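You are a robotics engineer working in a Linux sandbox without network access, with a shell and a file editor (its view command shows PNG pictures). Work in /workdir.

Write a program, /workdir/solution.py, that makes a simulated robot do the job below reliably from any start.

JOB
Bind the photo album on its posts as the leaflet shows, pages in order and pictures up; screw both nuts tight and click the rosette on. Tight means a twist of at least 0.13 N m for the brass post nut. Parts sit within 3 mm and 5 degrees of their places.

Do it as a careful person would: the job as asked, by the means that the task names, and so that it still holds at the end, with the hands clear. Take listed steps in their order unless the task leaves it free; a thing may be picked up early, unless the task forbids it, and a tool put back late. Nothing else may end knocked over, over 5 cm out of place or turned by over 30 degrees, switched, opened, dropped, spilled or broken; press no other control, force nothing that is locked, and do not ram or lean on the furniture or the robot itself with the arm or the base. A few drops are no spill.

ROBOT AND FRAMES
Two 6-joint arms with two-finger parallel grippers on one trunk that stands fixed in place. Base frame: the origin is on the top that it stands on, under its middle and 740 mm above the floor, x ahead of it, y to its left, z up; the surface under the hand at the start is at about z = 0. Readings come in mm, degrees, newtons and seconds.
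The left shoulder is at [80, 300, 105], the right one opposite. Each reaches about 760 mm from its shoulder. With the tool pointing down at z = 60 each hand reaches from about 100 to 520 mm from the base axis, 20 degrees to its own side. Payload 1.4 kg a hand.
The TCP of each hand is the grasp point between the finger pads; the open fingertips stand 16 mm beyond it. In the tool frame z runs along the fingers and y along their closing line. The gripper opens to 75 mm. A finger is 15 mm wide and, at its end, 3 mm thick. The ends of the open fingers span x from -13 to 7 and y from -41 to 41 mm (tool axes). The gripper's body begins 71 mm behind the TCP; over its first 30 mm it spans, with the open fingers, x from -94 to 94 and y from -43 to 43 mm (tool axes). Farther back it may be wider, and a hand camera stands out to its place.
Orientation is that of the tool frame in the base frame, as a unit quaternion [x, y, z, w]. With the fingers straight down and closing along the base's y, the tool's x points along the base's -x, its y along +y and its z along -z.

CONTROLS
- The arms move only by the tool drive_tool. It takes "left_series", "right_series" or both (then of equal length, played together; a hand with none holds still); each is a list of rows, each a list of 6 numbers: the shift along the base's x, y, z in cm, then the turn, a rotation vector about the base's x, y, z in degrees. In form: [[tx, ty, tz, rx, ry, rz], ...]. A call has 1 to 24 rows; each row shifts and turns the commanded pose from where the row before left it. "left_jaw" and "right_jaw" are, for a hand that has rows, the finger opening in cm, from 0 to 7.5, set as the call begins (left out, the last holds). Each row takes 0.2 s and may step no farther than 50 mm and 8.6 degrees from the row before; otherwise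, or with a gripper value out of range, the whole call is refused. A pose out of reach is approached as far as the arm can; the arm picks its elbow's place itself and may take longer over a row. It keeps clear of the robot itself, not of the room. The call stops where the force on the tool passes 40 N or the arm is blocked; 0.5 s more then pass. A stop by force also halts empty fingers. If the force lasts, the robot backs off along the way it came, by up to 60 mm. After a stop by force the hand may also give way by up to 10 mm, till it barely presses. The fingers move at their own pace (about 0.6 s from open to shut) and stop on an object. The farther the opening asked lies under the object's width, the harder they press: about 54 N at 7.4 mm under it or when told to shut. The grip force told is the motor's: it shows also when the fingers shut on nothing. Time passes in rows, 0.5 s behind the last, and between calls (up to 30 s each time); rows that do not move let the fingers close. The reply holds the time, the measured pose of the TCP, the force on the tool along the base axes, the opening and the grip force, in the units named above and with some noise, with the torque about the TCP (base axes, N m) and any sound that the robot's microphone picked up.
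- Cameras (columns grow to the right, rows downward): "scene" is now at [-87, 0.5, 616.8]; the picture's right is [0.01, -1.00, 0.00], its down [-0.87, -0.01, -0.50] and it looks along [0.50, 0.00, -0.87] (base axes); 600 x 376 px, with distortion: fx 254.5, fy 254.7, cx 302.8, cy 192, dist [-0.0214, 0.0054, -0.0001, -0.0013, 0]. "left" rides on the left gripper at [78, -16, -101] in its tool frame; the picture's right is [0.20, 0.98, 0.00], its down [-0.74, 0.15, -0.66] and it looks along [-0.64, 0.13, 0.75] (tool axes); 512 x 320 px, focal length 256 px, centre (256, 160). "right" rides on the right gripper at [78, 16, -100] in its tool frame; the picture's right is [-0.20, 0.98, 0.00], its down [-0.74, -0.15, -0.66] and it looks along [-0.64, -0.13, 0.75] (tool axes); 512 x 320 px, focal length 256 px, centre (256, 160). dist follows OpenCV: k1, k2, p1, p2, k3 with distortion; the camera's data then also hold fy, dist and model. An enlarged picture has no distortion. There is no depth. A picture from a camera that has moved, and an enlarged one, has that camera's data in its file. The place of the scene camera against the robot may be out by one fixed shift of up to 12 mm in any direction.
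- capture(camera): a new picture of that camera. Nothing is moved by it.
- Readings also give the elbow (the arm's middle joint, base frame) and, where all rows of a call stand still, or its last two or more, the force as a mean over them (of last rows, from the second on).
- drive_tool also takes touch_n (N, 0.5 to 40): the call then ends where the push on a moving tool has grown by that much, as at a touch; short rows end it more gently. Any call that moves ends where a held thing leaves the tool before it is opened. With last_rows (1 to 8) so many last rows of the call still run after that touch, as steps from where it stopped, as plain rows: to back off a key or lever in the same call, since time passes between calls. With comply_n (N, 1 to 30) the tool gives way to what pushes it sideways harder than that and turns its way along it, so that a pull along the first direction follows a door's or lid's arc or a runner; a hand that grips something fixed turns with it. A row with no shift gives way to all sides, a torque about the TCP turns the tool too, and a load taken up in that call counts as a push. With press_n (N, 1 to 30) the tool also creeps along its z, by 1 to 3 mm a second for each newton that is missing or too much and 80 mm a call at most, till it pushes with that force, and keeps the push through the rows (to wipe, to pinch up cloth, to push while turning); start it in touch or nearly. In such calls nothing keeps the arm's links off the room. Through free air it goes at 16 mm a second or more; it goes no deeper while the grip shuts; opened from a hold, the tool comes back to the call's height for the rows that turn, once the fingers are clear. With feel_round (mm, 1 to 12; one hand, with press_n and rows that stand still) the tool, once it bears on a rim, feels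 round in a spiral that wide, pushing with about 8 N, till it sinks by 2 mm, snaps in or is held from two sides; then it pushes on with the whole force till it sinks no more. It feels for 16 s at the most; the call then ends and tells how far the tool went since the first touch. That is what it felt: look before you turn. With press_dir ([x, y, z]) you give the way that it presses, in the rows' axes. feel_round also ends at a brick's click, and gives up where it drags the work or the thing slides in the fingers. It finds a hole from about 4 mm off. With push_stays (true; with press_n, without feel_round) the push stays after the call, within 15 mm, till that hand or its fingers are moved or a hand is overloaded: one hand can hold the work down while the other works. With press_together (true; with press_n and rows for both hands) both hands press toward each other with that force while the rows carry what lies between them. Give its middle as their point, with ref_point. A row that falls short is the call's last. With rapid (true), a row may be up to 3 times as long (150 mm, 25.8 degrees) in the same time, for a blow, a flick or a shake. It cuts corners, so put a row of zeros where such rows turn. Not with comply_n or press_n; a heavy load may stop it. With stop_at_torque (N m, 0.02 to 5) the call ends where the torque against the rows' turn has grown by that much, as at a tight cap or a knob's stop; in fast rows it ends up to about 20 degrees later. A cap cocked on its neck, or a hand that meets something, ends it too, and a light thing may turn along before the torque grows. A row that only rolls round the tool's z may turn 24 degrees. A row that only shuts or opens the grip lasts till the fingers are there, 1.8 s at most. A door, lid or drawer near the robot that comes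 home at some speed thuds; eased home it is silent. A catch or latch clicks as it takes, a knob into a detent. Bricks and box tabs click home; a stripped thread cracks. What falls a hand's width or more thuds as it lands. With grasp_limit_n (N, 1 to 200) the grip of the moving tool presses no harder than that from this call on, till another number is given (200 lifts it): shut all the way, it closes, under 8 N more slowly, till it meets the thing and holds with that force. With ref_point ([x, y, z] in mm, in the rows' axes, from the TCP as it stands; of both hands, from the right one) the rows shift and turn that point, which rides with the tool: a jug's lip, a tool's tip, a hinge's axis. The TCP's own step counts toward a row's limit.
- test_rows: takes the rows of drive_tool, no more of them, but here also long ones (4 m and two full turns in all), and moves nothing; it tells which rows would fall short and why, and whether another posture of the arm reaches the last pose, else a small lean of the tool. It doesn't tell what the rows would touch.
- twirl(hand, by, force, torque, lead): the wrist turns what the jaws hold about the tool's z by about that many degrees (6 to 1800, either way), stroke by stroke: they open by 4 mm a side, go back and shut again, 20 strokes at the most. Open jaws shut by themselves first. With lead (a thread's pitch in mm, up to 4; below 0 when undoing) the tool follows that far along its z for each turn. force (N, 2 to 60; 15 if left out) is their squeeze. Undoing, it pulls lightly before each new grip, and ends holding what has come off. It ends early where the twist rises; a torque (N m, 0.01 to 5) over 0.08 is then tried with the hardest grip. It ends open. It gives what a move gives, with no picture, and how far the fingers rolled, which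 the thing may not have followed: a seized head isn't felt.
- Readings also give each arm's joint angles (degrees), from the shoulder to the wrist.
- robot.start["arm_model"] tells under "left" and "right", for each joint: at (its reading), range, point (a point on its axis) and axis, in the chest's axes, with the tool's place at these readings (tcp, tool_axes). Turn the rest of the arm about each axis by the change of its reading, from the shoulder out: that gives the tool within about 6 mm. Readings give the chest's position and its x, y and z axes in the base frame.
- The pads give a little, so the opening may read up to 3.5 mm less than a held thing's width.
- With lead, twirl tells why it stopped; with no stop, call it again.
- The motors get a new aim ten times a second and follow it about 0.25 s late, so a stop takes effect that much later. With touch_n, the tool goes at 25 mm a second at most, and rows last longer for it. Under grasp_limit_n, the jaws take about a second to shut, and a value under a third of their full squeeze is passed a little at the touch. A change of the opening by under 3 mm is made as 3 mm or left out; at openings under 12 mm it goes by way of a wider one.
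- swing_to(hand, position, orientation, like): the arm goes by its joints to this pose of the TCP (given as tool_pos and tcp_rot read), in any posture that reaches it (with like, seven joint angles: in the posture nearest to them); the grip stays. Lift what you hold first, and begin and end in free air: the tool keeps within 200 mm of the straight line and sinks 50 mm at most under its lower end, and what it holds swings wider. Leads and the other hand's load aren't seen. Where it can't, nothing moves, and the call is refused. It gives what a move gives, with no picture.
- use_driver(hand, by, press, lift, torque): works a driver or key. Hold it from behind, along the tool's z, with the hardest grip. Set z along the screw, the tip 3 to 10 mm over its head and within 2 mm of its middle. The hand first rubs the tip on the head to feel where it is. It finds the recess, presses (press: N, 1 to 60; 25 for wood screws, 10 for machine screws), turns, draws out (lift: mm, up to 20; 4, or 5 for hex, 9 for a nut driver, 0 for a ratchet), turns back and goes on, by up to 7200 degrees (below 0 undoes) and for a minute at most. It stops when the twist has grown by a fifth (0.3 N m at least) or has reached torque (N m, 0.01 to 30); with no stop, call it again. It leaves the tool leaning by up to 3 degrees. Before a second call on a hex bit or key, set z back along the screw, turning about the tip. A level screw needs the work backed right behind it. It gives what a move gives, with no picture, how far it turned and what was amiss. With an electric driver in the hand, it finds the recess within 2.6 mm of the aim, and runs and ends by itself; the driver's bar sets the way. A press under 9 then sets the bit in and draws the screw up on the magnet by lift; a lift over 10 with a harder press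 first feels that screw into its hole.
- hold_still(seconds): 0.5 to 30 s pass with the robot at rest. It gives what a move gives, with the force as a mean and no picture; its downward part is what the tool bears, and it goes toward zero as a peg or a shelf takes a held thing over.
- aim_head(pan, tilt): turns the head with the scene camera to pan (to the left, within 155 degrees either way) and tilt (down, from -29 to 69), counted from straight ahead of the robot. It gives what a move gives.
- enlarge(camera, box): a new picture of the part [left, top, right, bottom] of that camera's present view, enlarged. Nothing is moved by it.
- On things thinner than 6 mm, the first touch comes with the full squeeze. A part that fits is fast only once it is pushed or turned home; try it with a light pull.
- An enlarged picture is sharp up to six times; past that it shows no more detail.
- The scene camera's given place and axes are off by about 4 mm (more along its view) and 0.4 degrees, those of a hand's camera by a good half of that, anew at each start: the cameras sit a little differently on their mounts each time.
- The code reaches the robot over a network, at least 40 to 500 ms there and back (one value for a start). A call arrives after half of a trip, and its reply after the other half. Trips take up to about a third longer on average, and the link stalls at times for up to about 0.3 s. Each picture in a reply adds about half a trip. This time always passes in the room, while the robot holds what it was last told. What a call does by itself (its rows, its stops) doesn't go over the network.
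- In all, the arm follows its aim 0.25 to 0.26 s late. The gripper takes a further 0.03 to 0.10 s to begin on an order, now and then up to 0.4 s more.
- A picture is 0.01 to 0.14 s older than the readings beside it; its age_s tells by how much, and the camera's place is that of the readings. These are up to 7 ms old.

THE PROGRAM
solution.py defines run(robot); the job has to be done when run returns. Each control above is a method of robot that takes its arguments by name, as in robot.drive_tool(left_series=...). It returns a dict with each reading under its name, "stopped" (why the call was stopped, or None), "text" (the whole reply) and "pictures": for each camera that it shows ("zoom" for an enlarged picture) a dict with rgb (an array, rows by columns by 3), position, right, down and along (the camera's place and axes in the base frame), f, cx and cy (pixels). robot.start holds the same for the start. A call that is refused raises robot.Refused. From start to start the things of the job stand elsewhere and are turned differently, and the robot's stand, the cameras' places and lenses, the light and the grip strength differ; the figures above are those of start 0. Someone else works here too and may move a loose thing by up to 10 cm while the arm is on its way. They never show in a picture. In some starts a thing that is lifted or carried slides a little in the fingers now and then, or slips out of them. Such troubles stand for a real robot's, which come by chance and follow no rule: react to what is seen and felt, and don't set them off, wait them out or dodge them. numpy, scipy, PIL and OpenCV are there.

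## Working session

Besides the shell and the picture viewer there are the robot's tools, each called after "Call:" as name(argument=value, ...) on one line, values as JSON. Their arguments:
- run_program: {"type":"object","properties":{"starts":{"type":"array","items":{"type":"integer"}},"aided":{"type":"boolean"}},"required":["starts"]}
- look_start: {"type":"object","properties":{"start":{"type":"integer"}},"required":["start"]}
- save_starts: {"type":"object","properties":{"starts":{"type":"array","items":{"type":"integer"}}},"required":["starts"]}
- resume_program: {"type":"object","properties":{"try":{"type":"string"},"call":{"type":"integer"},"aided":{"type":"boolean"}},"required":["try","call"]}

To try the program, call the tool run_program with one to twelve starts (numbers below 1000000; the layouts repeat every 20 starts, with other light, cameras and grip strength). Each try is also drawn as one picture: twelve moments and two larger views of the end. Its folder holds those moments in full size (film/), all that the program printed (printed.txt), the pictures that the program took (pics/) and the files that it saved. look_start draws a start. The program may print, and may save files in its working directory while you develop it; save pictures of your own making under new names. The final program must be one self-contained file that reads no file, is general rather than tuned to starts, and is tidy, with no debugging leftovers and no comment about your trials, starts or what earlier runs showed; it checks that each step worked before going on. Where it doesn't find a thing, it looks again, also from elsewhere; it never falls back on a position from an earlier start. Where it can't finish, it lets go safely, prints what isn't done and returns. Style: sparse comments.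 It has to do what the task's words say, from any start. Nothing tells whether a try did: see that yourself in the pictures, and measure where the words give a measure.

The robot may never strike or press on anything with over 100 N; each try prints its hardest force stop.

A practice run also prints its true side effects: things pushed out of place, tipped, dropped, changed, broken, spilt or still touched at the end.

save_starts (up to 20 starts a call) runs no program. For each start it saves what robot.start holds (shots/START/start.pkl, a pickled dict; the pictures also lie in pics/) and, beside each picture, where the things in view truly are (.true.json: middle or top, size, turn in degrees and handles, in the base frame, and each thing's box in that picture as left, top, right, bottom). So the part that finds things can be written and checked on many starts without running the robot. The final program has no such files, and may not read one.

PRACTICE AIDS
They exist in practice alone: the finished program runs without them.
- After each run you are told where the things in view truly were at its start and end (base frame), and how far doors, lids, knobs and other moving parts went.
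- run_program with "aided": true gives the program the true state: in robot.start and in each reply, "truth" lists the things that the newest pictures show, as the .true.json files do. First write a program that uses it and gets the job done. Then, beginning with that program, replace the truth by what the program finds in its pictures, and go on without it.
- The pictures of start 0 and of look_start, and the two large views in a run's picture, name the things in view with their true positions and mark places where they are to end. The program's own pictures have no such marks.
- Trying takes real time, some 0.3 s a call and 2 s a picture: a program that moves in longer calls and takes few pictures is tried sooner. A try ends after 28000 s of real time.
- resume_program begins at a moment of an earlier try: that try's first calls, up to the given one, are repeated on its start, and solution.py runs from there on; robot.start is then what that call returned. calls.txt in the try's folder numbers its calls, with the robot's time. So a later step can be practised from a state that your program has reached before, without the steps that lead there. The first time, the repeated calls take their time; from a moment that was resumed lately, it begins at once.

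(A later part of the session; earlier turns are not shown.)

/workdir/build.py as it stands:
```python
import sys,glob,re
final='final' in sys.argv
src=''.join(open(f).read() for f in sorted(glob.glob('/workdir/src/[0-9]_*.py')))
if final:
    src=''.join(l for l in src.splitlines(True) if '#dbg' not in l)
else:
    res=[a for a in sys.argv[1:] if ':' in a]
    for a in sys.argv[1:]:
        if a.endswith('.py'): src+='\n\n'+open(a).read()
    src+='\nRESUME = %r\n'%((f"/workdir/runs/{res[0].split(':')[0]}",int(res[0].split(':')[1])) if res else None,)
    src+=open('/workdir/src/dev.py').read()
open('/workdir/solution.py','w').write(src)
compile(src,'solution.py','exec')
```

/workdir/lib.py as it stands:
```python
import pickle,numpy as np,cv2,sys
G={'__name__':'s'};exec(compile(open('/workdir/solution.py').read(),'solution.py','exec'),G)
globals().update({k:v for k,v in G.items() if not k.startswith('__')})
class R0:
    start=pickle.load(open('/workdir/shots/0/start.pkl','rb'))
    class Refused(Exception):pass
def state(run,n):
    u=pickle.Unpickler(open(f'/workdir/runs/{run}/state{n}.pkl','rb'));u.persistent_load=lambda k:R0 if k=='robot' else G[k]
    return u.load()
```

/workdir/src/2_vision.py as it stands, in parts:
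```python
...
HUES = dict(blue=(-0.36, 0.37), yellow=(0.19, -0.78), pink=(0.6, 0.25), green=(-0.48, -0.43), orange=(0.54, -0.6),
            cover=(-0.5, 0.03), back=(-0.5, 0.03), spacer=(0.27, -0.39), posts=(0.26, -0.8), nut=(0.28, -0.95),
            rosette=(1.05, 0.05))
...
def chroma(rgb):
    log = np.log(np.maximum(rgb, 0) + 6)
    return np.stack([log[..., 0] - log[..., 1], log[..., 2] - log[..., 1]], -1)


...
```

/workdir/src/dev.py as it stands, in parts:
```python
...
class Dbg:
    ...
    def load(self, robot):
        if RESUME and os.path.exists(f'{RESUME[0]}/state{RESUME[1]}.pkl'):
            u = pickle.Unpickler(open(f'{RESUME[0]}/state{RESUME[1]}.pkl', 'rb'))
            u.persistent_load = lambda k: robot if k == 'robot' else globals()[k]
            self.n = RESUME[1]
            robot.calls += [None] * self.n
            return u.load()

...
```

```bash
cd /workdir; cat src/5_flat.py src/9_run.py src/dev.py replay.py
```

```text
class Stacker(Job):
    """Threads the flat parts on the posts. The scene camera and the idle hand's camera guide each one in."""

    def seat_height(self):
        return thickness('back') + sum(thickness(t.kind) for t in self.stack)

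    def place(self, kind, z):
        """The pose of a part with its holes on the posts, its underside z above that of the back cover."""
        return self.posts.T @ shift(20.0 * (kind == 'spacer'), 0, z)

    def grips(self, thing):
        """Ways to hold a flat part across its width, as (arm, tool pose in the part's frame), best first."""
        album = [self.place(thing.kind, z) for z in (POST_TOP + 16, self.seat_height() + 6)]
        floor = MAT if thing.p[2] > MAT - 3 else TABLE
        depth = np.clip(thing.p[2] - floor - 1, -0.5, 4.0)
        choices = []
        for arm in self.arms:
            for yaw in (90, -90):
                for tilt in (0, -10, -20, -28, 10, 20):
                    for offset in (0, -12, 12, -22, 22):
                        tip = carry(pointing(yaw, tilt), TIP)
                        G = shift(0, offset - tip[:, 1].mean(), -depth - tip[:, 2].min()) @ pointing(yaw, tilt)
                        poses = [T @ G for T in [thing.T, shift(z=24) @ thing.T] + album]
                        room, q = 9.0, None
                        for T in poses:
                            q = arm.solve(T, q)
                            room = min(room, arm.room(q))
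                            if room < 1:
                                break
                        if room >= 1 and self.clear_of_posts(poses[0]):
                            cost = abs(tilt) * (0.1 if tilt < 0 else 0.3) + abs(offset) * 0.2 + 2 * (yaw * arm.sign > 0)
                            choices.append((room - cost + 0.005 * arm.sign * thing.p[1], arm, G, (yaw, tilt, offset, room)))
                        if room >= 9:
                            break
        choices.sort(key=lambda c: -c[0])
        DBG.log('grips', thing.kind, [(c[1].side, c[3]) for c in choices[:1]])  #dbg
        return [c[1:3] for c in choices]

    def clear_of_posts(self, T):
        for piece in gripper(75) + [CAMERA]:
            points = carry(inv(self.posts.T) @ T, piece)
            if points[:, 2].min() < POST_TOP + 4:
                hull = cv2.convexHull(points[:, :2].astype(np.float32))
                if max(cv2.pointPolygonTest(hull, tuple(at), True) for at in POSTS) > -6 and piece[:, 2].max() < -50:
                    return False
        return True

    def lookout(self, arm):
        """A pose from which an arm's camera has the posts in sight from its own side."""
        middle = carry(self.posts.T, (20, 0, POST_TOP - 10))
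        for azimuth, elevation, distance in ((110, 25, 400), (120, 23, 400), (125, 22, 380), (125, 22, 350), (135, 21, 350), (130, 21, 320)):
            T = arm.aimed(middle, arm.sign * azimuth, elevation, distance)
            if arm.room(arm.solve(T)) > 3:
                return T
        raise Trouble(f'the {arm.side} hand cannot watch the posts')

    def watch(self, arm):
        T = self.lookout(arm)
        if apart(arm.T, T)[0] > 20:
            arm.travel(T, 75)
            arm.rest()
            self.locate(arm, arm.look())

    def make_way(self, arm, point):
        """Keeps the idle arm clear of work at a point: at its lookout if that is far enough, else folded away."""
        if np.linalg.norm((self.lookout(arm)[:3, 3] - point)[:2]) > 300:
            self.watch(arm)
        else:
            arm.park()

    def stereo(self, holder, points):
        watcher = self.other(holder)
        views = [self.head.look(points), watcher.look(points, 6)]
        views[1].camera = self.eye
        for view in views:
            holder.mask(view)
        return views

    def sight_posts(self, holder):
        """Ties the watching camera to the scene camera by what both see of the album."""
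        watcher = self.other(holder)
        self.eye = Thing('camera', watcher.T @ watcher.seat())
        top = self.stack[-1] if self.stack else self.back
        views = self.stereo(holder, carry(self.posts.T, block((-32, 32), (-80, 80), (top.p[2] - MAT, POST_TOP + 10))))
        Fit(views, [top, self.posts], {self.eye: spread(3, 0.3), top: spread((1, 1, 1), 0.3), self.posts: spread((1, 1, 0.005), (0.005, 0.005, 0.5))}, (4, 2))
        fit = Fit(views, [top, self.posts], {self.eye: spread(2, 0.1), top: spread(2, 1), self.posts: spread((1, 1, 0.005), (0.005, 0.005, 0.5))}, (1.5, 1, 1))
        DBG.log('posts', self.posts.p, heading(self.posts.T), [fit.count(self.posts, v) for v in views], 'top', between(self.place(top.kind, 0), top.T) * DEG, [fit.count(top, v) for v in views])  #dbg
        return all(fit.holds(self.posts, view, 12, 0.5) for view in views)

    def refind(self, arm, thing):
        """Looks at a loose flat part with the hand's camera; false if it is no longer there."""
        view = arm.look()
        self.locate(arm, view, thing)
        was = thing.T
        fit = Fit([view], [thing], {thing: spread((3, 3, 1), (0.3, 0.3, 2))}, (6, 3, 1.5, 1))
        DBG.log('refind', thing.kind, between(was, thing.T) * DEG, fit.count())  #dbg
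        return fit.holds(hits=60, share=0.5)

    def pick(self, thing, arm, G):
        width = 2 * half_width(thing.kind)
        opening = min(75, width + 24)
        high = self.posts.p[2] + POST_TOP + 16
        self.make_way(self.other(arm), thing.p)
        arm.travel(arm.within_reach(shift(z=high - thing.p[2]) @ thing.T @ G), opening)
        if not self.refind(arm, thing):
            raise Trouble('the part has moved')
        arm.move(shift(z=18) @ thing.T @ G)
        if not self.refind(arm, thing):
            raise Trouble('the part has moved')
        arm.move(thing.T @ G, pace=8, within=1.2)
        DBG.log('at grip', between(thing.T @ G, arm.T) * DEG, arm.force)  #dbg
        arm.jaw(0, grasp_limit_n=40)
        DBG.log('gripped', arm.gap, between(thing.T @ G, arm.T) * DEG, arm.force)  #dbg
        if not -5 < arm.gap - width < 2:
            raise Trouble('the grip missed')
        self.loose.remove(thing)
        self.hold = inv(arm.T) @ thing.T
        arm.slide(np.r_[0, 0, 20, 0, 0, 0], pace=10)
        arm.move(arm.within_reach(shift(z=high - thing.p[2]) @ thing.T @ G), pace=20)

    def in_hand(self, arm, thing):
        view = arm.look()
        thing.T = arm.T @ self.hold
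        fit = Fit([view], [thing], {thing: spread(3, 3)}, (6, 3, 1.5, 1))
        DBG.log('in hand', between(arm.T @ self.hold, thing.T) * DEG, fit.count(), arm.gap)  #dbg
        self.hold = inv(arm.T) @ thing.T
        return fit.holds(hits=50, share=0.5)

    def track(self, arm, thing, rough=False):
        """Measures the held part with both watching cameras."""
        for _ in range(3):
            thing.T = arm.T @ self.hold
            views = self.stereo(arm, around(thing, 8))
            fit = Fit(views, [thing], {thing: spread(3, 2)}, (5, 2.5, 1.2, 1) if rough else (2.5, 1.2, 1))
            DBG.log('   track', between(arm.T @ self.hold, thing.T) * DEG, [fit.count(thing, v) for v in views], 'sd', np.sqrt(np.diag(fit.covariance(thing))) * DEG)  #dbg
            if all(fit.holds(thing, view, 30, 0.4) for view in views):
                self.hold = inv(arm.T) @ thing.T
                return
            arm.rest()
            rough = True
        raise Trouble('the held part is not seen')

    def misses(self, thing):
        """Each hole's place against its post's tip."""
        local = carry(inv(self.posts.T) @ thing.T, np.c_[holes(thing.kind), np.zeros(2)])
        return local - np.c_[POSTS, [POST_TOP] * 2]

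    def step(self, arm, thing, goal):
        return between(arm.T, goal @ inv(thing.T) @ arm.T)

    def engage(self, arm, thing):
        """Lines the holes up just over the tips and lowers the part in short, measured steps."""
        landings = 0
        for i in range(16):
            miss = self.misses(thing)
            off, z = np.linalg.norm(miss[:, :2], axis=1), miss[:, 2]
            DBG.log('miss', miss.ravel(), lean(thing.T), arm.force)  #dbg
            if z.max() < -3.5:
                return True
            if off.max() < (1.0 + 0.03 * i if z.max() > -1 else 1.3) and z.max() < 4.5 and np.ptp(z) < 3:
                height, gain = min(z.mean(), 1) - 4.5, 0.6
            else:
                landings += z.min() < 0
                height, gain = 2.0, 1.0 if off.max() > 2 else 0.8
            if landings > 2:
                break
            d = self.step(arm, thing, self.place(thing.kind, POST_TOP + height))
            arm.slide(d * [gain, gain, 1, 1, 1, gain], pace=3 if abs(d[2]) < 8 else 6)
            self.track(arm, thing)
        return False

    def thread(self, thing, arm):
        arm.move(arm.within_reach(shift(y=150 * arm.sign) @ self.place(thing.kind, POST_TOP + 16) @ inv(self.hold)), pace=30)
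        self.watch(self.other(arm))
        self.in_hand(arm, thing)
        if not self.sight_posts(arm):
            raise Trouble('the posts are not in sight')
        arm.move(self.place(thing.kind, POST_TOP + 16) @ inv(self.hold), pace=25)
        self.track(arm, thing, True)
        if not self.engage(arm, thing):
            raise Trouble('not threaded')
        tips = carry(inv(self.posts.T) @ arm.T, TIP)[:, 2].min() - carry(inv(self.posts.T), thing.p)[2]
        z = self.seat_height() + 4 * (thing.kind == 'spacer') + 2 - tips
        for _ in range(6):
            height = POST_TOP + self.misses(thing)[:, 2].mean()
            if height < z + 2:
                break
            d = self.step(arm, thing, self.place(thing.kind, max(z, height - 15)))
            arm.slide(d * [0.8, 0.8, 1, 0.7, 0.7, 0.5], pace=5)
            self.track(arm, thing, True)
            DBG.log('low', z - POST_TOP, self.misses(thing).ravel(), lean(thing.T), arm.force)  #dbg
        arm.jaw(min(75, 2 * half_width(thing.kind) + 16))
        arm.move(shift(z=POST_TOP + 18 - z) @ arm.T)
        thing.T = self.place(thing.kind, self.seat_height())
        self.stack.append(thing)

    def add(self, kind):
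        best = None
        for thing in sorted((t for t in self.loose if t.kind == kind), key=lambda t: t.p[0]):
            ways = self.grips(thing)
            if ways:
                arm, G = ways[0]
                self.pick(thing, arm, G)
                self.thread(thing, arm)
                return
        raise Trouble('no way to grip')

    def work(self):
        if self.back is None:
            self.survey()
            for arm in self.arms:
                self.calibrate(arm)
        while len(self.stack) < len(LEAFLET):
            DBG.save(self)  #dbg
            self.add(LEAFLET[len(self.stack)])
        DBG.save(self)  #dbg


def run(robot):
    job = DBG.load(robot)  #dbg
    if job: return job.work()  #dbg
    Stacker(robot).work()


import os, pickle, time, traceback
np.set_printoptions(suppress=True, precision=2, linewidth=200)


DEG = np.array([1, 1, 1, 57.3, 57.3, 57.3])


class _P(pickle.Pickler):
    def persistent_id(self, o):
        if isinstance(o, Recorder): return 'robot'
        if isinstance(o, type) and globals().get(o.__name__) is o: return o.__name__


class Dbg:
    draw = None
    n = 0
    t = 0.0

    def log(self, *a):
        def r(x):
            if isinstance(x, (list, tuple)): return type(x)(r(y) for y in x)
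            return round(float(x), 2) if isinstance(x, (float, np.floating)) else x
        print(f'[{self.n} {self.t:.0f}s]', *[r(x) for x in a])

    def save(self, job):
        if self.draw is None:
            with open(f'state{self.n}.pkl', 'wb') as f: _P(f).dump(job)
        self.log('SAVED', self.n)

    def load(self, robot):
        if RESUME and os.path.exists(f'{RESUME[0]}/state{RESUME[1]}.pkl'):
            u = pickle.Unpickler(open(f'{RESUME[0]}/state{RESUME[1]}.pkl', 'rb'))
            u.persistent_load = lambda k: robot if k == 'robot' else globals()[k]
            self.n = RESUME[1]
            robot.calls += [None] * self.n
            return u.load()

    def reply(self, arm, r):
        extra = {k: v for k, v in r.items() if k not in ('text', 'pictures', 'time_s', 'stopped') and not k.startswith(('left_', 'right_', 'chest', 'head')) and 'allow' not in k}
        if r['stopped'] or extra:
            self.log('   reply', arm.side, r['stopped'], extra)

    def fit(self, fit, views, things):
        if self.draw is None:
            return
        for v in views:
            sc = 2
            im = np.clip(v.rgb[..., ::-1] * (0.75 + 0.45 * v.clear[..., None]), 0, 255).astype('u1')
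            im = cv2.resize(im, None, fx=sc, fy=sc, interpolation=cv2.INTER_CUBIC)
            for t in things:
                for role, pts in t.shapes:
                    o = v.outline(carry(t.T, pts), 3)
                    if o is not None:
                        for u in v.project(o[0])[0]:
                            if abs(u).max() < 3000: cv2.circle(im, tuple(((u + .5) * sc - .5).round().astype(int)), 0, (0, 255, 255), -1)
            for e in fit.edges:
                if e.view is v and len(e.uv):
                    r = e.misfit()[0]
                    for u, x in zip(e.uv, r):
                        if abs(x) > 1: cv2.circle(im, tuple(((u + .5) * sc - .5).round().astype(int)), 1, (0, 0, 255), -1)
            cv2.imwrite(f'{self.draw}/{getattr(v, "n", 0):04d}.png', im)


DBG = Dbg()
_init = View.__init__
def _i(self, *a):
    _init(self, *a); self.n = DBG.n
View.__init__ = _i


class Recorder:
    def __init__(self, robot, old=None, upto=0):
        self.robot, self.Refused = robot, robot.Refused
        self.old, self.upto = old, upto
        self.start = old[0] if old else robot.start
        self.calls = [self.start]

    def __getattr__(self, name):
        def call(**kw):
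            DBG.n += 1
            if DBG.n <= self.upto:
                was, _, r = self.old[DBG.n]
                if was != name: raise SystemExit(f'replay out of step at {DBG.n}: {was} vs {name}')
                if r.get('pictures'):
                    r = dict(r, pictures={c: dict(p, rgb=cv2.imdecode(p['rgb'], 1)) for c, p in r['pictures'].items()})
            else:
                try:
                    r = getattr(self.robot, name)(**kw)
                except self.Refused as e:
                    r = {'refused': str(e)}
            DBG.t = r.get('time_s', DBG.t)
            s = dict(r)
            if r.get('pictures'):
                s['pictures'] = {c: dict(p, rgb=cv2.imencode('.png', p['rgb'])[1]) for c, p in r['pictures'].items()} if DBG.draw is None else None
            self.calls.append((name, kw, s))
            if 'refused' in r:
                DBG.log('REFUSED', name, r['refused']); raise self.Refused(r['refused'])
            return r
        return call


_run = run
def run(robot):
    import io, sys
    old = pickle.load(open(RESUME[0] + '/rec.pkl', 'rb')) if RESUME else None
    rec = Recorder(robot, old, RESUME[1] if RESUME else 0)
    out, buf = sys.stdout, io.StringIO()
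    sys.stdout = buf
    t = time.time()
    try:
        _run(rec)
    except BaseException:
        traceback.print_exc(file=buf)
    finally:
        sys.stdout = out
        pickle.dump(rec.calls, open('rec.pkl', 'wb'))
        open('log.txt', 'w').write(buf.getvalue())
        print(buf.getvalue()[-150:], f'real {time.time() - t:.0f}s')
"""replay.py RUNDIR [upto] [old] [from=STATE_RUNDIR:N]"""
import sys,pickle,os,shutil
run=sys.argv[1];d=f'/workdir/runs/{run}'
src=open(d+'/solution.py' if 'old' in sys.argv else '/workdir/solution.py').read()
G={'__name__':'sol'};exec(compile(src,'solution.py','exec'),G)
old=pickle.load(open(d+'/rec.pkl','rb'))
nums=[int(a) for a in sys.argv[2:] if a.isdigit()]
fr=[a[5:] for a in sys.argv if a.startswith('from=')]
if fr:
    r,_,n=fr[0].rpartition(':');G['RESUME']=(f'/workdir/runs/{r or run}',int(n))
elif 'old' not in sys.argv: G['RESUME']=None
shutil.rmtree('/tmp/ov',ignore_errors=True);os.makedirs('/tmp/ov')
G['DBG'].draw='/tmp/ov'
class R:
    class Refused(Exception):pass
    def __getattr__(s,n): raise SystemExit('end of record')
G['_run'](G['Recorder'](R(),old,min([len(old)-1]+nums)))
```

```bash
cd /workdir; cat /tmp/lay.txt | head -70; cat mont.py; ls runs | tail -30; python3 - <<'E'
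import pickle,numpy as np
for s in (0,4,11,14,18,13):
    d=pickle.load(open(f'/workdir/runs/017_start{s}/data.pkl','rb'))
    print(s,len(d),[ (x[0],x[2].shape,round(x[3])) for x in d][:40])
    print(d[-1][1])
E
```

```text
== 0 [0.4, 60.2] [-0.0, -0.0, 105.1] [-8.700e+01  5.000e-01  6.168e+02] [396.7, 297.1, 132.7] [398.2, -297.7, 131.1] []
    blue album page [341.0, 282.0, 23.0] -90.0 0 [19.0, 26.0] []
    brass post nut [143.0, 143.0, 7.0] 139.0 0 [0.0, 14.0] []
    brass post nut [187.0, 244.0, 10.0] -90.0 90 [-3.0, 23.0] []
    brown spacer strip [255.0, -108.0, 21.0] -90.0 0 [19.0, 23.0] []
    brown spacer strip [305.0, -108.0, 21.0] -90.0 0 [19.0, 23.0] []
    brown spacer strip [355.0, -108.0, 21.0] -90.0 0 [19.0, 23.0] []
    brown spacer strip [455.0, 87.0, 21.0] -90.0 0 [19.0, 23.0] []
    brown spacer strip [505.0, 87.0, 21.0] -90.0 0 [19.0, 23.0] []
    green album page [254.0, 282.0, 23.0] -90.0 0 [19.0, 26.0] []
    heart block [344.0, -282.0, 21.0] -89.0 0 [9.0, 32.0] []
    letter e block [418.0, -282.0, 21.0] -93.0 0 [9.0, 32.0] []
    orange album page [428.0, -108.0, 23.0] -90.0 0 [19.0, 26.0] []
    pink album page [515.0, 282.0, 23.0] -90.0 0 [19.0, 26.0] []
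    red rosette stud [239.0, 66.0, 15.0] -153.0 0 [9.0, 21.0] []
    teal front cover [428.0, 282.0, 24.0] -90.0 0 [19.0, 29.0] []
    yellow album page [515.0, -108.0, 23.0] -90.0 0 [19.0, 26.0] []
== 1 [19.4, 52.5] [0.2, -0.1, 104.9] [-81.9  27.5 627.4] [398.1, 297.3, 135.2] [399.3, -298.1, 130.9] []
    blue album page [341.0, 282.0, 23.0] -90.0 0 [19.0, 26.0] []
    brass post nut [406.0, 42.0, 16.0] -19.0 0 [9.0, 23.0] []
    brass post nut [417.0, 146.0, 16.0] 123.0 0 [9.0, 23.0] []
    brown spacer strip [255.0, -108.0, 21.0] -90.0 0 [19.0, 23.0] []
    brown spacer strip [305.0, -108.0, 21.0] -90.0 0 [19.0, 23.0] []
    brown spacer strip [355.0, -108.0, 21.0] -90.0 0 [19.0, 23.0] []
    brown spacer strip [455.0, 87.0, 21.0] -90.0 0 [19.0, 23.0] []
    brown spacer strip [505.0, 87.0, 21.0] -90.0 0 [19.0, 23.0] []
    green album page [254.0, 282.0, 23.0] -90.0 0 [19.0, 26.0] []
    heart block [344.0, -282.0, 21.0] -89.0 0 [9.0, 32.0] []
    letter e block [418.0, -282.0, 21.0] -93.0 0 [9.0, 32.0] []
    orange album page [428.0, -108.0, 23.0] -90.0 0 [19.0, 26.0] []
    pink album page [515.0, 282.0, 23.0] -90.0 0 [19.0, 26.0] []
    red rosette stud [162.0, -58.0, 6.0] -163.0 0 [0.0, 12.0] []
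    teal front cover [428.0, 282.0, 24.0] -90.0 0 [19.0, 29.0] []
    yellow album page [515.0, -108.0, 23.0] -90.0 0 [19.0, 26.0] []
== 2 [25.8, 47.7] [-0.0, 0.0, 105.0] [-80.8  38.3 634.5] [397.8, 297.0, 132.0] [398.5, -297.7, 131.1] []
    blue album page [341.0, 282.0, 23.0] -90.0 0 [19.0, 26.0] []
    brass post nut [136.0, 124.0, 7.0] -26.0 0 [0.0, 14.0] []
    brass post nut [273.0, 5.0, 16.0] 86.0 0 [9.0, 23.0] []
    brown spacer strip [255.0, -108.0, 21.0] -90.0 0 [19.0, 23.0] []
    brown spacer strip [305.0, -108.0, 21.0] -90.0 0 [19.0, 23.0] []
    brown spacer strip [355.0, -108.0, 21.0] -90.0 0 [19.0, 23.0] []
    brown spacer strip [455.0, 87.0, 21.0] -90.0 0 [19.0, 23.0] []
    brown spacer strip [505.0, 87.0, 21.0] -90.0 0 [19.0, 23.0] []
    green album page [254.0, 282.0, 23.0] -90.0 0 [19.0, 26.0] []
    heart block [344.0, -282.0, 21.0] -89.0 0 [9.0, 32.0] []
    letter e block [418.0, -282.0, 21.0] -93.0 0 [9.0, 32.0] []
    orange album page [428.0, -108.0, 23.0] -90.0 0 [19.0, 26.0] []
    pink album page [515.0, 282.0, 23.0] -90.0 0 [19.0, 26.0] []
    red rosette stud [217.0, 64.0, 15.0] 91.0 0 [9.0, 21.0] []
    teal front cover [428.0, 282.0, 24.0] -90.0 0 [19.0, 29.0] []
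    yellow album page [515.0, -108.0, 23.0] -90.0 0 [19.0, 26.0] []
== 3 [24.9, 49.3] [0.1, 0.1, 104.9] [-81.8  36.3 632. ] [398.9, 296.9, 131.6] [398.0, -297.5, 130.9] []
    blue album page [341.0, 282.0, 23.0] -90.0 0 [19.0, 26.0] []
    brass post nut [217.0, 35.0, 16.0] -146.0 0 [9.0, 23.0] []
    brass post nut [218.0, -8.0, 16.0] 121.0 0 [9.0, 23.0] []
    brown spacer strip [255.0, -108.0, 21.0] -90.0 0 [19.0, 23.0] []
    brown spacer strip [305.0, -108.0, 21.0] -90.0 0 [19.0, 23.0] []
    brown spacer strip [355.0, -108.0, 21.0] -90.0 0 [19.0, 23.0] []
    brown spacer strip [455.0, 87.0, 21.0] -90.0 0 [19.0, 23.0] []
    brown spacer strip [505.0, 87.0, 21.0] -90.0 0 [19.0, 23.0] []
    green album page [254.0, 282.0, 23.0] -90.0 0 [19.0, 26.0] []
    heart block [344.0, -282.0, 21.0] -89.0 0 [9.0, 32.0] []
    letter e block [418.0, -282.0, 21.0] -93.0 0 [9.0, 32.0] []
    orange album page [428.0, -108.0, 23.0] -90.0 0 [19.0, 26.0] []
    pink album page [515.0, 282.0, 23.0] -90.0 0 [19.0, 26.0] []
    red rosette stud [132.0, 161.0, 6.0] 73.0 0 [0.0, 12.0] []
    teal front cover [428.0, 282.0, 24.0] -90.0 0 [19.0, 29.0] []
    yellow album page [515.0, -108.0, 23.0] -90.0 0 [19.0, 26.0] []
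== 4 [4.7, 59.2] [-0.1, 0.2, 105.0] [-86.    6.2 618. ] [399.0, 297.0, 126.7] [397.8, -297.4, 131.0] []
    blue album page [341.0, 282.0, 23.0] -90.0 0 [19.0, 26.0] []
import sys
from PIL import Image, ImageDraw
def mont(files,out,cols=3,scale=1.0):
    ims=[Image.open(f).convert('RGB') for f in files]
    w=int(max(i.width for i in ims)*scale);h=int(max(i.height for i in ims)*scale)
    W=Image.new('RGB',(w*cols,h*((len(ims)+cols-1)//cols)))
    for k,i in enumerate(ims):
        i=i.resize((int(i.width*scale),int(i.height*scale)),Image.LANCZOS)
        ImageDraw.Draw(i).text((3,3),files[k].split('/')[-1],fill=(255,255,0))
        W.paste(i,(w*(k%cols),h*(k//cols)))
    W.save(out)
if __name__=='__main__':
    mont(sys.argv[4:],sys.argv[1],int(sys.argv[2]),float(sys.argv[3]))
002_start1
003_start0
004_start0
005_start0
006_start10
006_start14
006_start18
006_start2
006_start5
006_start8
007_start14
008_start0
009_start0
010_start0
011_start0
012_start0
013_start0
014_start0
014_start14
015_start0
015_start10
015_start18
016_start0
017_start0
017_start11
017_start13
017_start14
017_start18
017_start4
018_start18
0 14 [('tile', (377, 600, 3), 670), ('tile', (377, 600, 3), 754), ('tile', (377, 600, 3), 816), ('tile', (377, 600, 3), 971), ('tile', (377, 600, 3), 1072), ('tile', (377, 600, 3), 1136), ('scene', (377, 600, 3), 1515), ('hand', (320, 512, 3), 712), ('scene', (377, 600, 3), 1515), ('hand', (320, 512, 3), 771), ('hand', (320, 512, 3), 765), ('scene', (377, 600, 3), 1517), ('hand', (320, 512, 3), 897), ('hand', (320, 512, 3), 871)]
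{'name': 'red rosette stud', 'centre': [239.0, 66.0, 15.0], 'size': [28.0, 28.0, 12.0], 'yaw': -153.0, 'tilt': 0, 'foot_top_z': [9.0, 21.0]}
4 15 [('tile', (377, 600, 3), 656), ('tile', (377, 600, 3), 738), ('tile', (377, 600, 3), 802), ('tile', (377, 600, 3), 966), ('tile', (377, 600, 3), 1052), ('tile', (377, 600, 3), 1125), ('scene', (377, 600, 3), 1681), ('hand', (320, 512, 3), 700), ('hand', (320, 512, 3), 718), ('scene', (377, 600, 3), 1688), ('hand', (320, 512, 3), 744), ('hand', (320, 512, 3), 757), ('scene', (377, 600, 3), 1685), ('hand', (320, 512, 3), 824), ('hand', (320, 512, 3), 803)]
{'name': 'red rosette stud', 'centre': [195.0, 83.0, 13.0], 'size': [28.0, 28.0, 12.0], 'yaw': 104.0, 'tilt': 36, 'foot_top_z': [-2.0, 28.0]}
11 15 [('tile', (377, 600, 3), 662), ('tile', (377, 600, 3), 750), ('tile', (377, 600, 3), 813), ('tile', (377, 600, 3), 968), ('tile', (377, 600, 3), 1063), ('tile', (377, 600, 3), 1137), ('scene', (377, 600, 3), 1729), ('hand', (320, 512, 3), 795), ('hand', (320, 512, 3), 819), ('scene', (377, 600, 3), 1752), ('hand', (320, 512, 3), 916), ('hand', (320, 512, 3), 929), ('scene', (377, 600, 3), 1752), ('hand', (320, 512, 3), 738), ('hand', (320, 512, 3), 757)]
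{'name': 'red rosette stud', 'centre': [410.0, 146.0, 15.0], 'size': [28.0, 28.0, 12.0], 'yaw': -8.0, 'tilt': 0, 'foot_top_z': [9.0, 21.0]}
14 14 [('tile', (377, 600, 3), 675), ('tile', (377, 600, 3), 753), ('tile', (377, 600, 3), 817), ('tile', (377, 600, 3), 979), ('tile', (377, 600, 3), 1068), ('tile', (377, 600, 3), 1133), ('scene', (377, 600, 3), 1436), ('hand', (320, 512, 3), 686), ('scene', (377, 600, 3), 1445), ('hand', (320, 512, 3), 718), ('hand', (320, 512, 3), 724), ('scene', (377, 600, 3), 1434), ('hand', (320, 512, 3), 744), ('hand', (320, 512, 3), 738)]
{'name': 'red rosette stud', 'centre': [115.0, 108.0, 6.0], 'size': [28.0, 28.0, 12.0], 'yaw': 70.0, 'tilt': 0, 'foot_top_z': [0.0, 12.0]}
18 12 [('tile', (377, 600, 3), 689), ('tile', (377, 600, 3), 768), ('tile', (377, 600, 3), 829), ('tile', (377, 600, 3), 994), ('tile', (377, 600, 3), 1085), ('tile', (377, 600, 3), 1148), ('scene', (377, 600, 3), 1786), ('hand', (320, 512, 3), 679), ('scene', (377, 600, 3), 1774), ('hand', (320, 512, 3), 718), ('hand', (320, 512, 3), 728), ('scene', (377, 600, 3), 1771)]
{'name': 'rosette', 'centre': [123, 377, 6], 'tilt': 0, 'yaw': 0}
13 14 [('tile', (377, 600, 3), 666), ('tile', (377, 600, 3), 751), ('tile', (377, 600, 3), 813), ('tile', (377, 600, 3), 971), ('tile', (377, 600, 3), 1068), ('tile', (377, 600, 3), 1140), ('scene', (377, 600, 3), 1621), ('hand', (320, 512, 3), 956), ('hand', (320, 512, 3), 970), ('scene', (377, 600, 3), 1615), ('hand', (320, 512, 3), 740), ('scene', (377, 600, 3), 1605), ('hand', (320, 512, 3), 675), ('hand', (320, 512, 3), 675)]
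{'name': 'red rosette stud', 'centre': [75.0, -105.0, 6.0], 'size': [28.0, 28.0, 12.0], 'yaw': 173.0, 'tilt': 0, 'foot_top_z': [0.0, 12.0]}
```

```bash
cd /workdir; grep -E "^==|nut|rosette" /tmp/lay.txt | cut -c1-90 | awk '/^==/{printf "\n%s ",$2;next}{gsub(/brass post nut/,"N");gsub(/red rosette stud/,"R");gsub(/\.0/,"");printf "%s |",$0}'; cp /tmp/lay.txt /workdir/lay.txt; python3 - <<'E'
import pickle,numpy as np,cv2
ims=[]
for s in (0,4,11,14,18,13):
    d=pickle.load(open(f'/workdir/runs/017_start{s}/data.pkl','rb'))
    for x in d:
        if x[0]!='tile':
            im=x[2]; h,w=im.shape[:2]
            t=x[1]
            q=(np.array(t['centre'])-x[5][:3,3])@x[5][:3,:3]
            uv=q[:2]/q[2]*x[3]+x[4]
            r=x[3]*38/q[2]
            M=np.array([[90/r,0,90-uv[0]*90/r],[0,90/r,90-uv[1]*90/r]])
            c=cv2.warpAffine(im,M,(180,180),flags=cv2.INTER_CUBIC)
            cv2.putText(c,f'{s} {x[0]} {t["tilt"]}',(2,12),0,0.4,(255,255,255))
            ims.append(c)
n=9
while len(ims)%n: ims.append(np.zeros_like(ims[0]))
cv2.imwrite('/tmp/m.png',np.vstack([np.hstack(ims[i:i+n]) for i in range(0,len(ims),n)])[...,::-1])
E
```

```text
0     N [143, 143, 7] 139 0 [0, 14] [] |    N [187, 244, 10] -90 90 [-3, 23] [] |    R [239, 66, 15] -153 0 [9, 21] [] |
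1     N [406, 42, 16] -19 0 [9, 23] [] |    N [417, 146, 16] 123 0 [9, 23] [] |    R [162, -58, 6] -163 0 [0, 12] [] |
2     N [136, 124, 7] -26 0 [0, 14] [] |    N [273, 5, 16] 86 0 [9, 23] [] |    R [217, 64, 15] 91 0 [9, 21] [] |
3     N [217, 35, 16] -146 0 [9, 23] [] |    N [218, -8, 16] 121 0 [9, 23] [] |    R [132, 161, 6] 73 0 [0, 12] [] |
4     N [139, -68, 7] -41 0 [0, 14] [] |    N [202, -13, 16] 118 0 [9, 23] [] |    R [195, 83, 13] 104 36 [-2, 28] [] |
5     N [123, -18, 7] 163 0 [0, 14] [] |    N [147, 60, 7] 19 0 [0, 14] [] |    R [236, 22, 15] 78 0 [9, 21] [] |
6     N [91, 82, 7] 12 0 [0, 14] [] |    N [239, 256, 16] 104 0 [9, 23] [] |    R [175, 58, 6] 102 0 [0, 12] [] |
7     N [102, 176, 7] 30 0 [0, 14] [] |    N [233, 161, 16] 57 0 [9, 23] [] |    R [116, 55, 6] -49 0 [0, 12] [] |
8     N [98, 20, 7] 13 0 [0, 14] [] |    N [235, 187, 16] 126 0 [9, 23] [] |    R [151, 46, 15] -76 0 [9, 21] [] |
9     N [162, 134, 16] 23 0 [9, 23] [] |    N [231, 200, 16] -19 0 [9, 23] [] |    R [365, 198, 15] 31 0 [9, 21] [] |
10     N [74, 446, 7] -21 0 [0, 14] [] |    N [298, 345, 16] -178 0 [9, 23] [] |    R [291, 289, 15] 30 0 [9, 21] [] |
11     N [187, -126, 10] 91 90 [-5, 25] [] |    N [277, 97, 16] -40 0 [9, 23] [] |    R [410, 146, 15] -8 0 [9, 21] [] |
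12     N [204, -148, 16] -167 0 [9, 23] [] |    N [206, -13, 16] 26 0 [9, 23] [] |    R [192, 183, 12] -130 28 [-3, 26] [] |
13     N [177, 243, 7] -30 0 [0, 14] [] |    N [272, 76, 16] 33 0 [9, 23] [] |    R [75, -105, 6] 173 0 [0, 12] [] |
14     N [168, 292, 7] 41 180 [0, 14] [] |    N [250, 234, 16] -1 0 [9, 23] [] |    R [115, 108, 6] 70 0 [0, 12] [] |
15     N [175, 113, 7] 140 0 [0, 14] [] |    N [286, 99, 16] -144 0 [9, 23] [] |    R [85, -94, 6] 11 0 [0, 12] [] |
16     N [201, 14, 16] 161 0 [9, 23] [] |    N [405, 99, 16] 71 0 [9, 23] [] |    R [82, 62, 6] -62 0 [0, 12] [] |
17     N [187, -99, 10] -88 90 [-3, 23] [] |    N [406, 128, 16] 126 0 [9, 23] [] |    R [144, 162, 6] 116 0 [0, 12] [] |
18     N [150, 266, 7] -58 0 [0, 14] [] |    N [156, -12, 7] 51 0 [0, 14] [] |
19     N [244, 171, 16] -116 0 [9, 23] [] |    N [490, 120, 16] 123 0 [9, 23] [] |    R [158, -92, 15] -63 0 [9, 21] [] |
```

View /tmp/m.png

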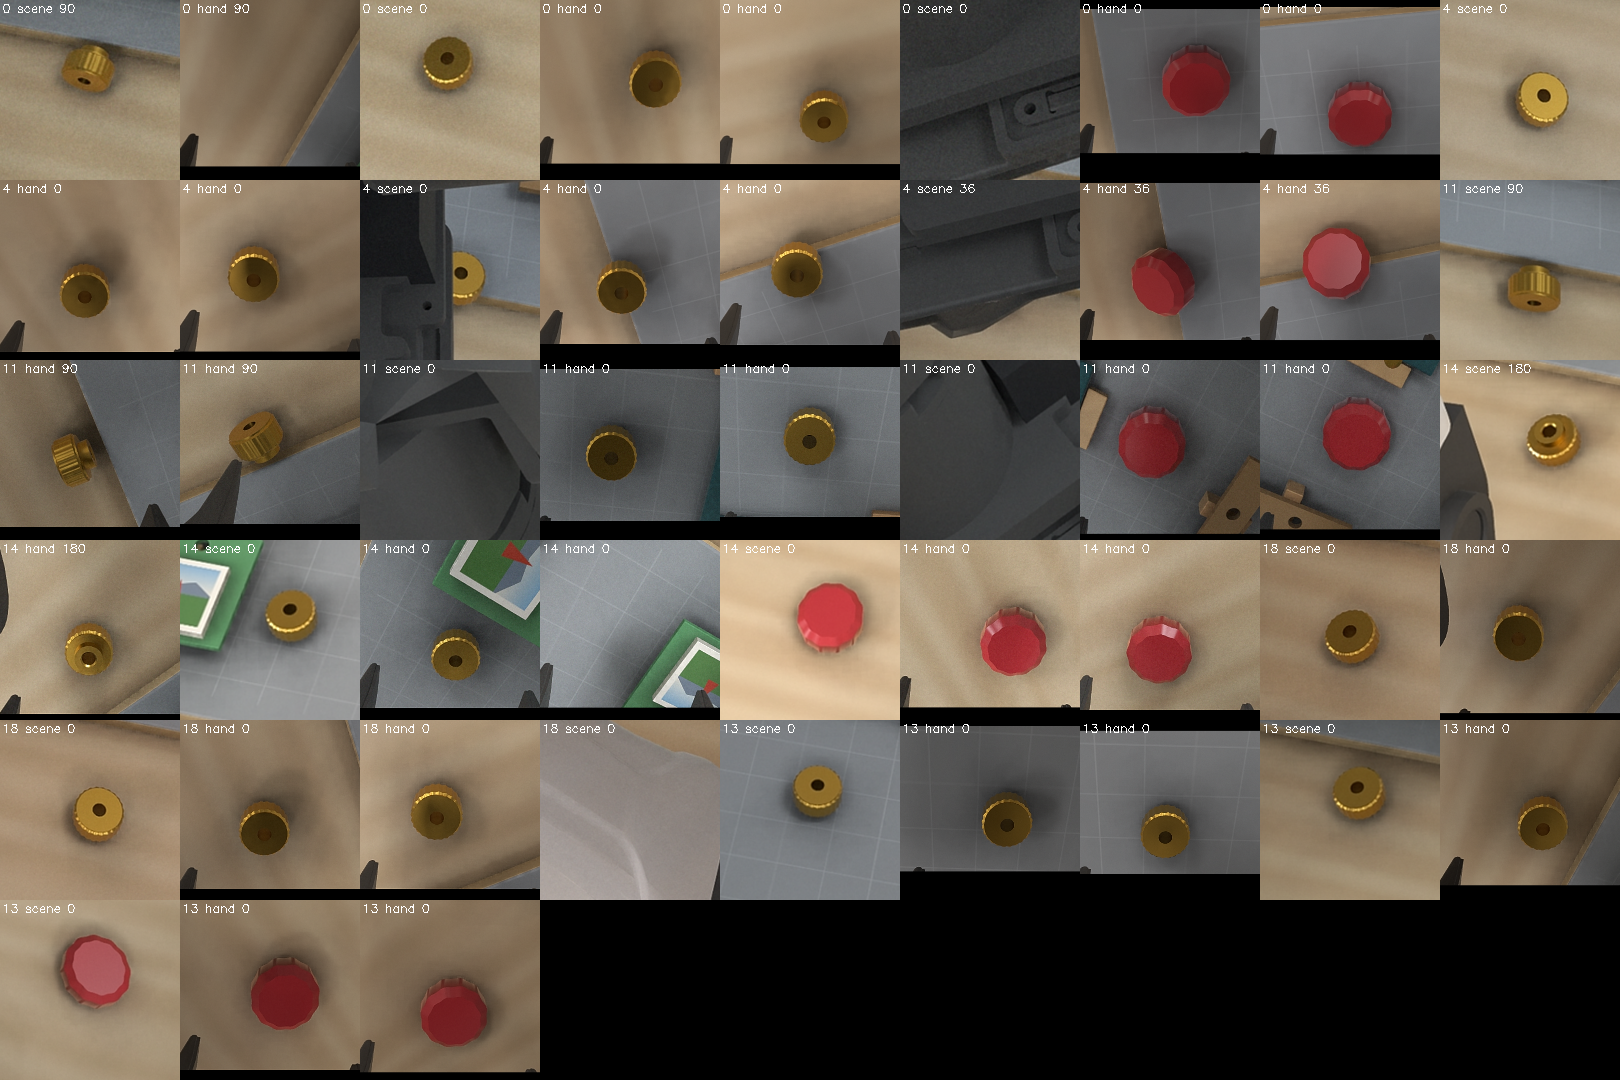

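```bash
cd /workdir; python3 build.py; python3 - <<'E'
from lib import *
ims=[];
for s in (0,4,11,14,18,13):
    d=pickle.load(open(f'/workdir/runs/017_start{s}/data.pkl','rb'))
    for x in d:
        if x[0]!='tile':
            im=x[2]; h,w=im.shape[:2]
            t=x[1]
            q=(np.array(t['centre'])-x[5][:3,3])@x[5][:3,:3]
            uv=q[:2]/q[2]*x[3]+x[4]
            r=x[3]*30/q[2]
            M=np.array([[70/r,0,70-uv[0]*70/r],[0,70/r,70-uv[1]*70/r]])
            c=cv2.warpAffine(cv2.GaussianBlur(im.astype('f4'),(0,0),0.7),M,(140,140),flags=cv2.INTER_CUBIC)
            hue=np.array(HUES['nut' if 'nut' in t['name'] else 'rosette'])
            al=(chroma(c)-x[6])@hue/(hue@hue)
            cm=cv2.applyColorMap(np.clip(al/1.4*255,0,255).astype('u1'),cv2.COLORMAP_JET)[...,::-1].copy()
            if al.max()<0.8: continue
            cv2.putText(cm,f'{s} {x[0]} {np.median(al):.2f}',(2,12),0,0.4,(255,255,255))
            ims.append(cm)
n=10
while len(ims)%n: ims.append(np.zeros_like(ims[0]))
cv2.imwrite('/tmp/m.png',np.vstack([np.hstack(ims[i:i+n]) for i in range(0,len(ims),n)])[...,::-1])
E
```

```text
(no output)
```

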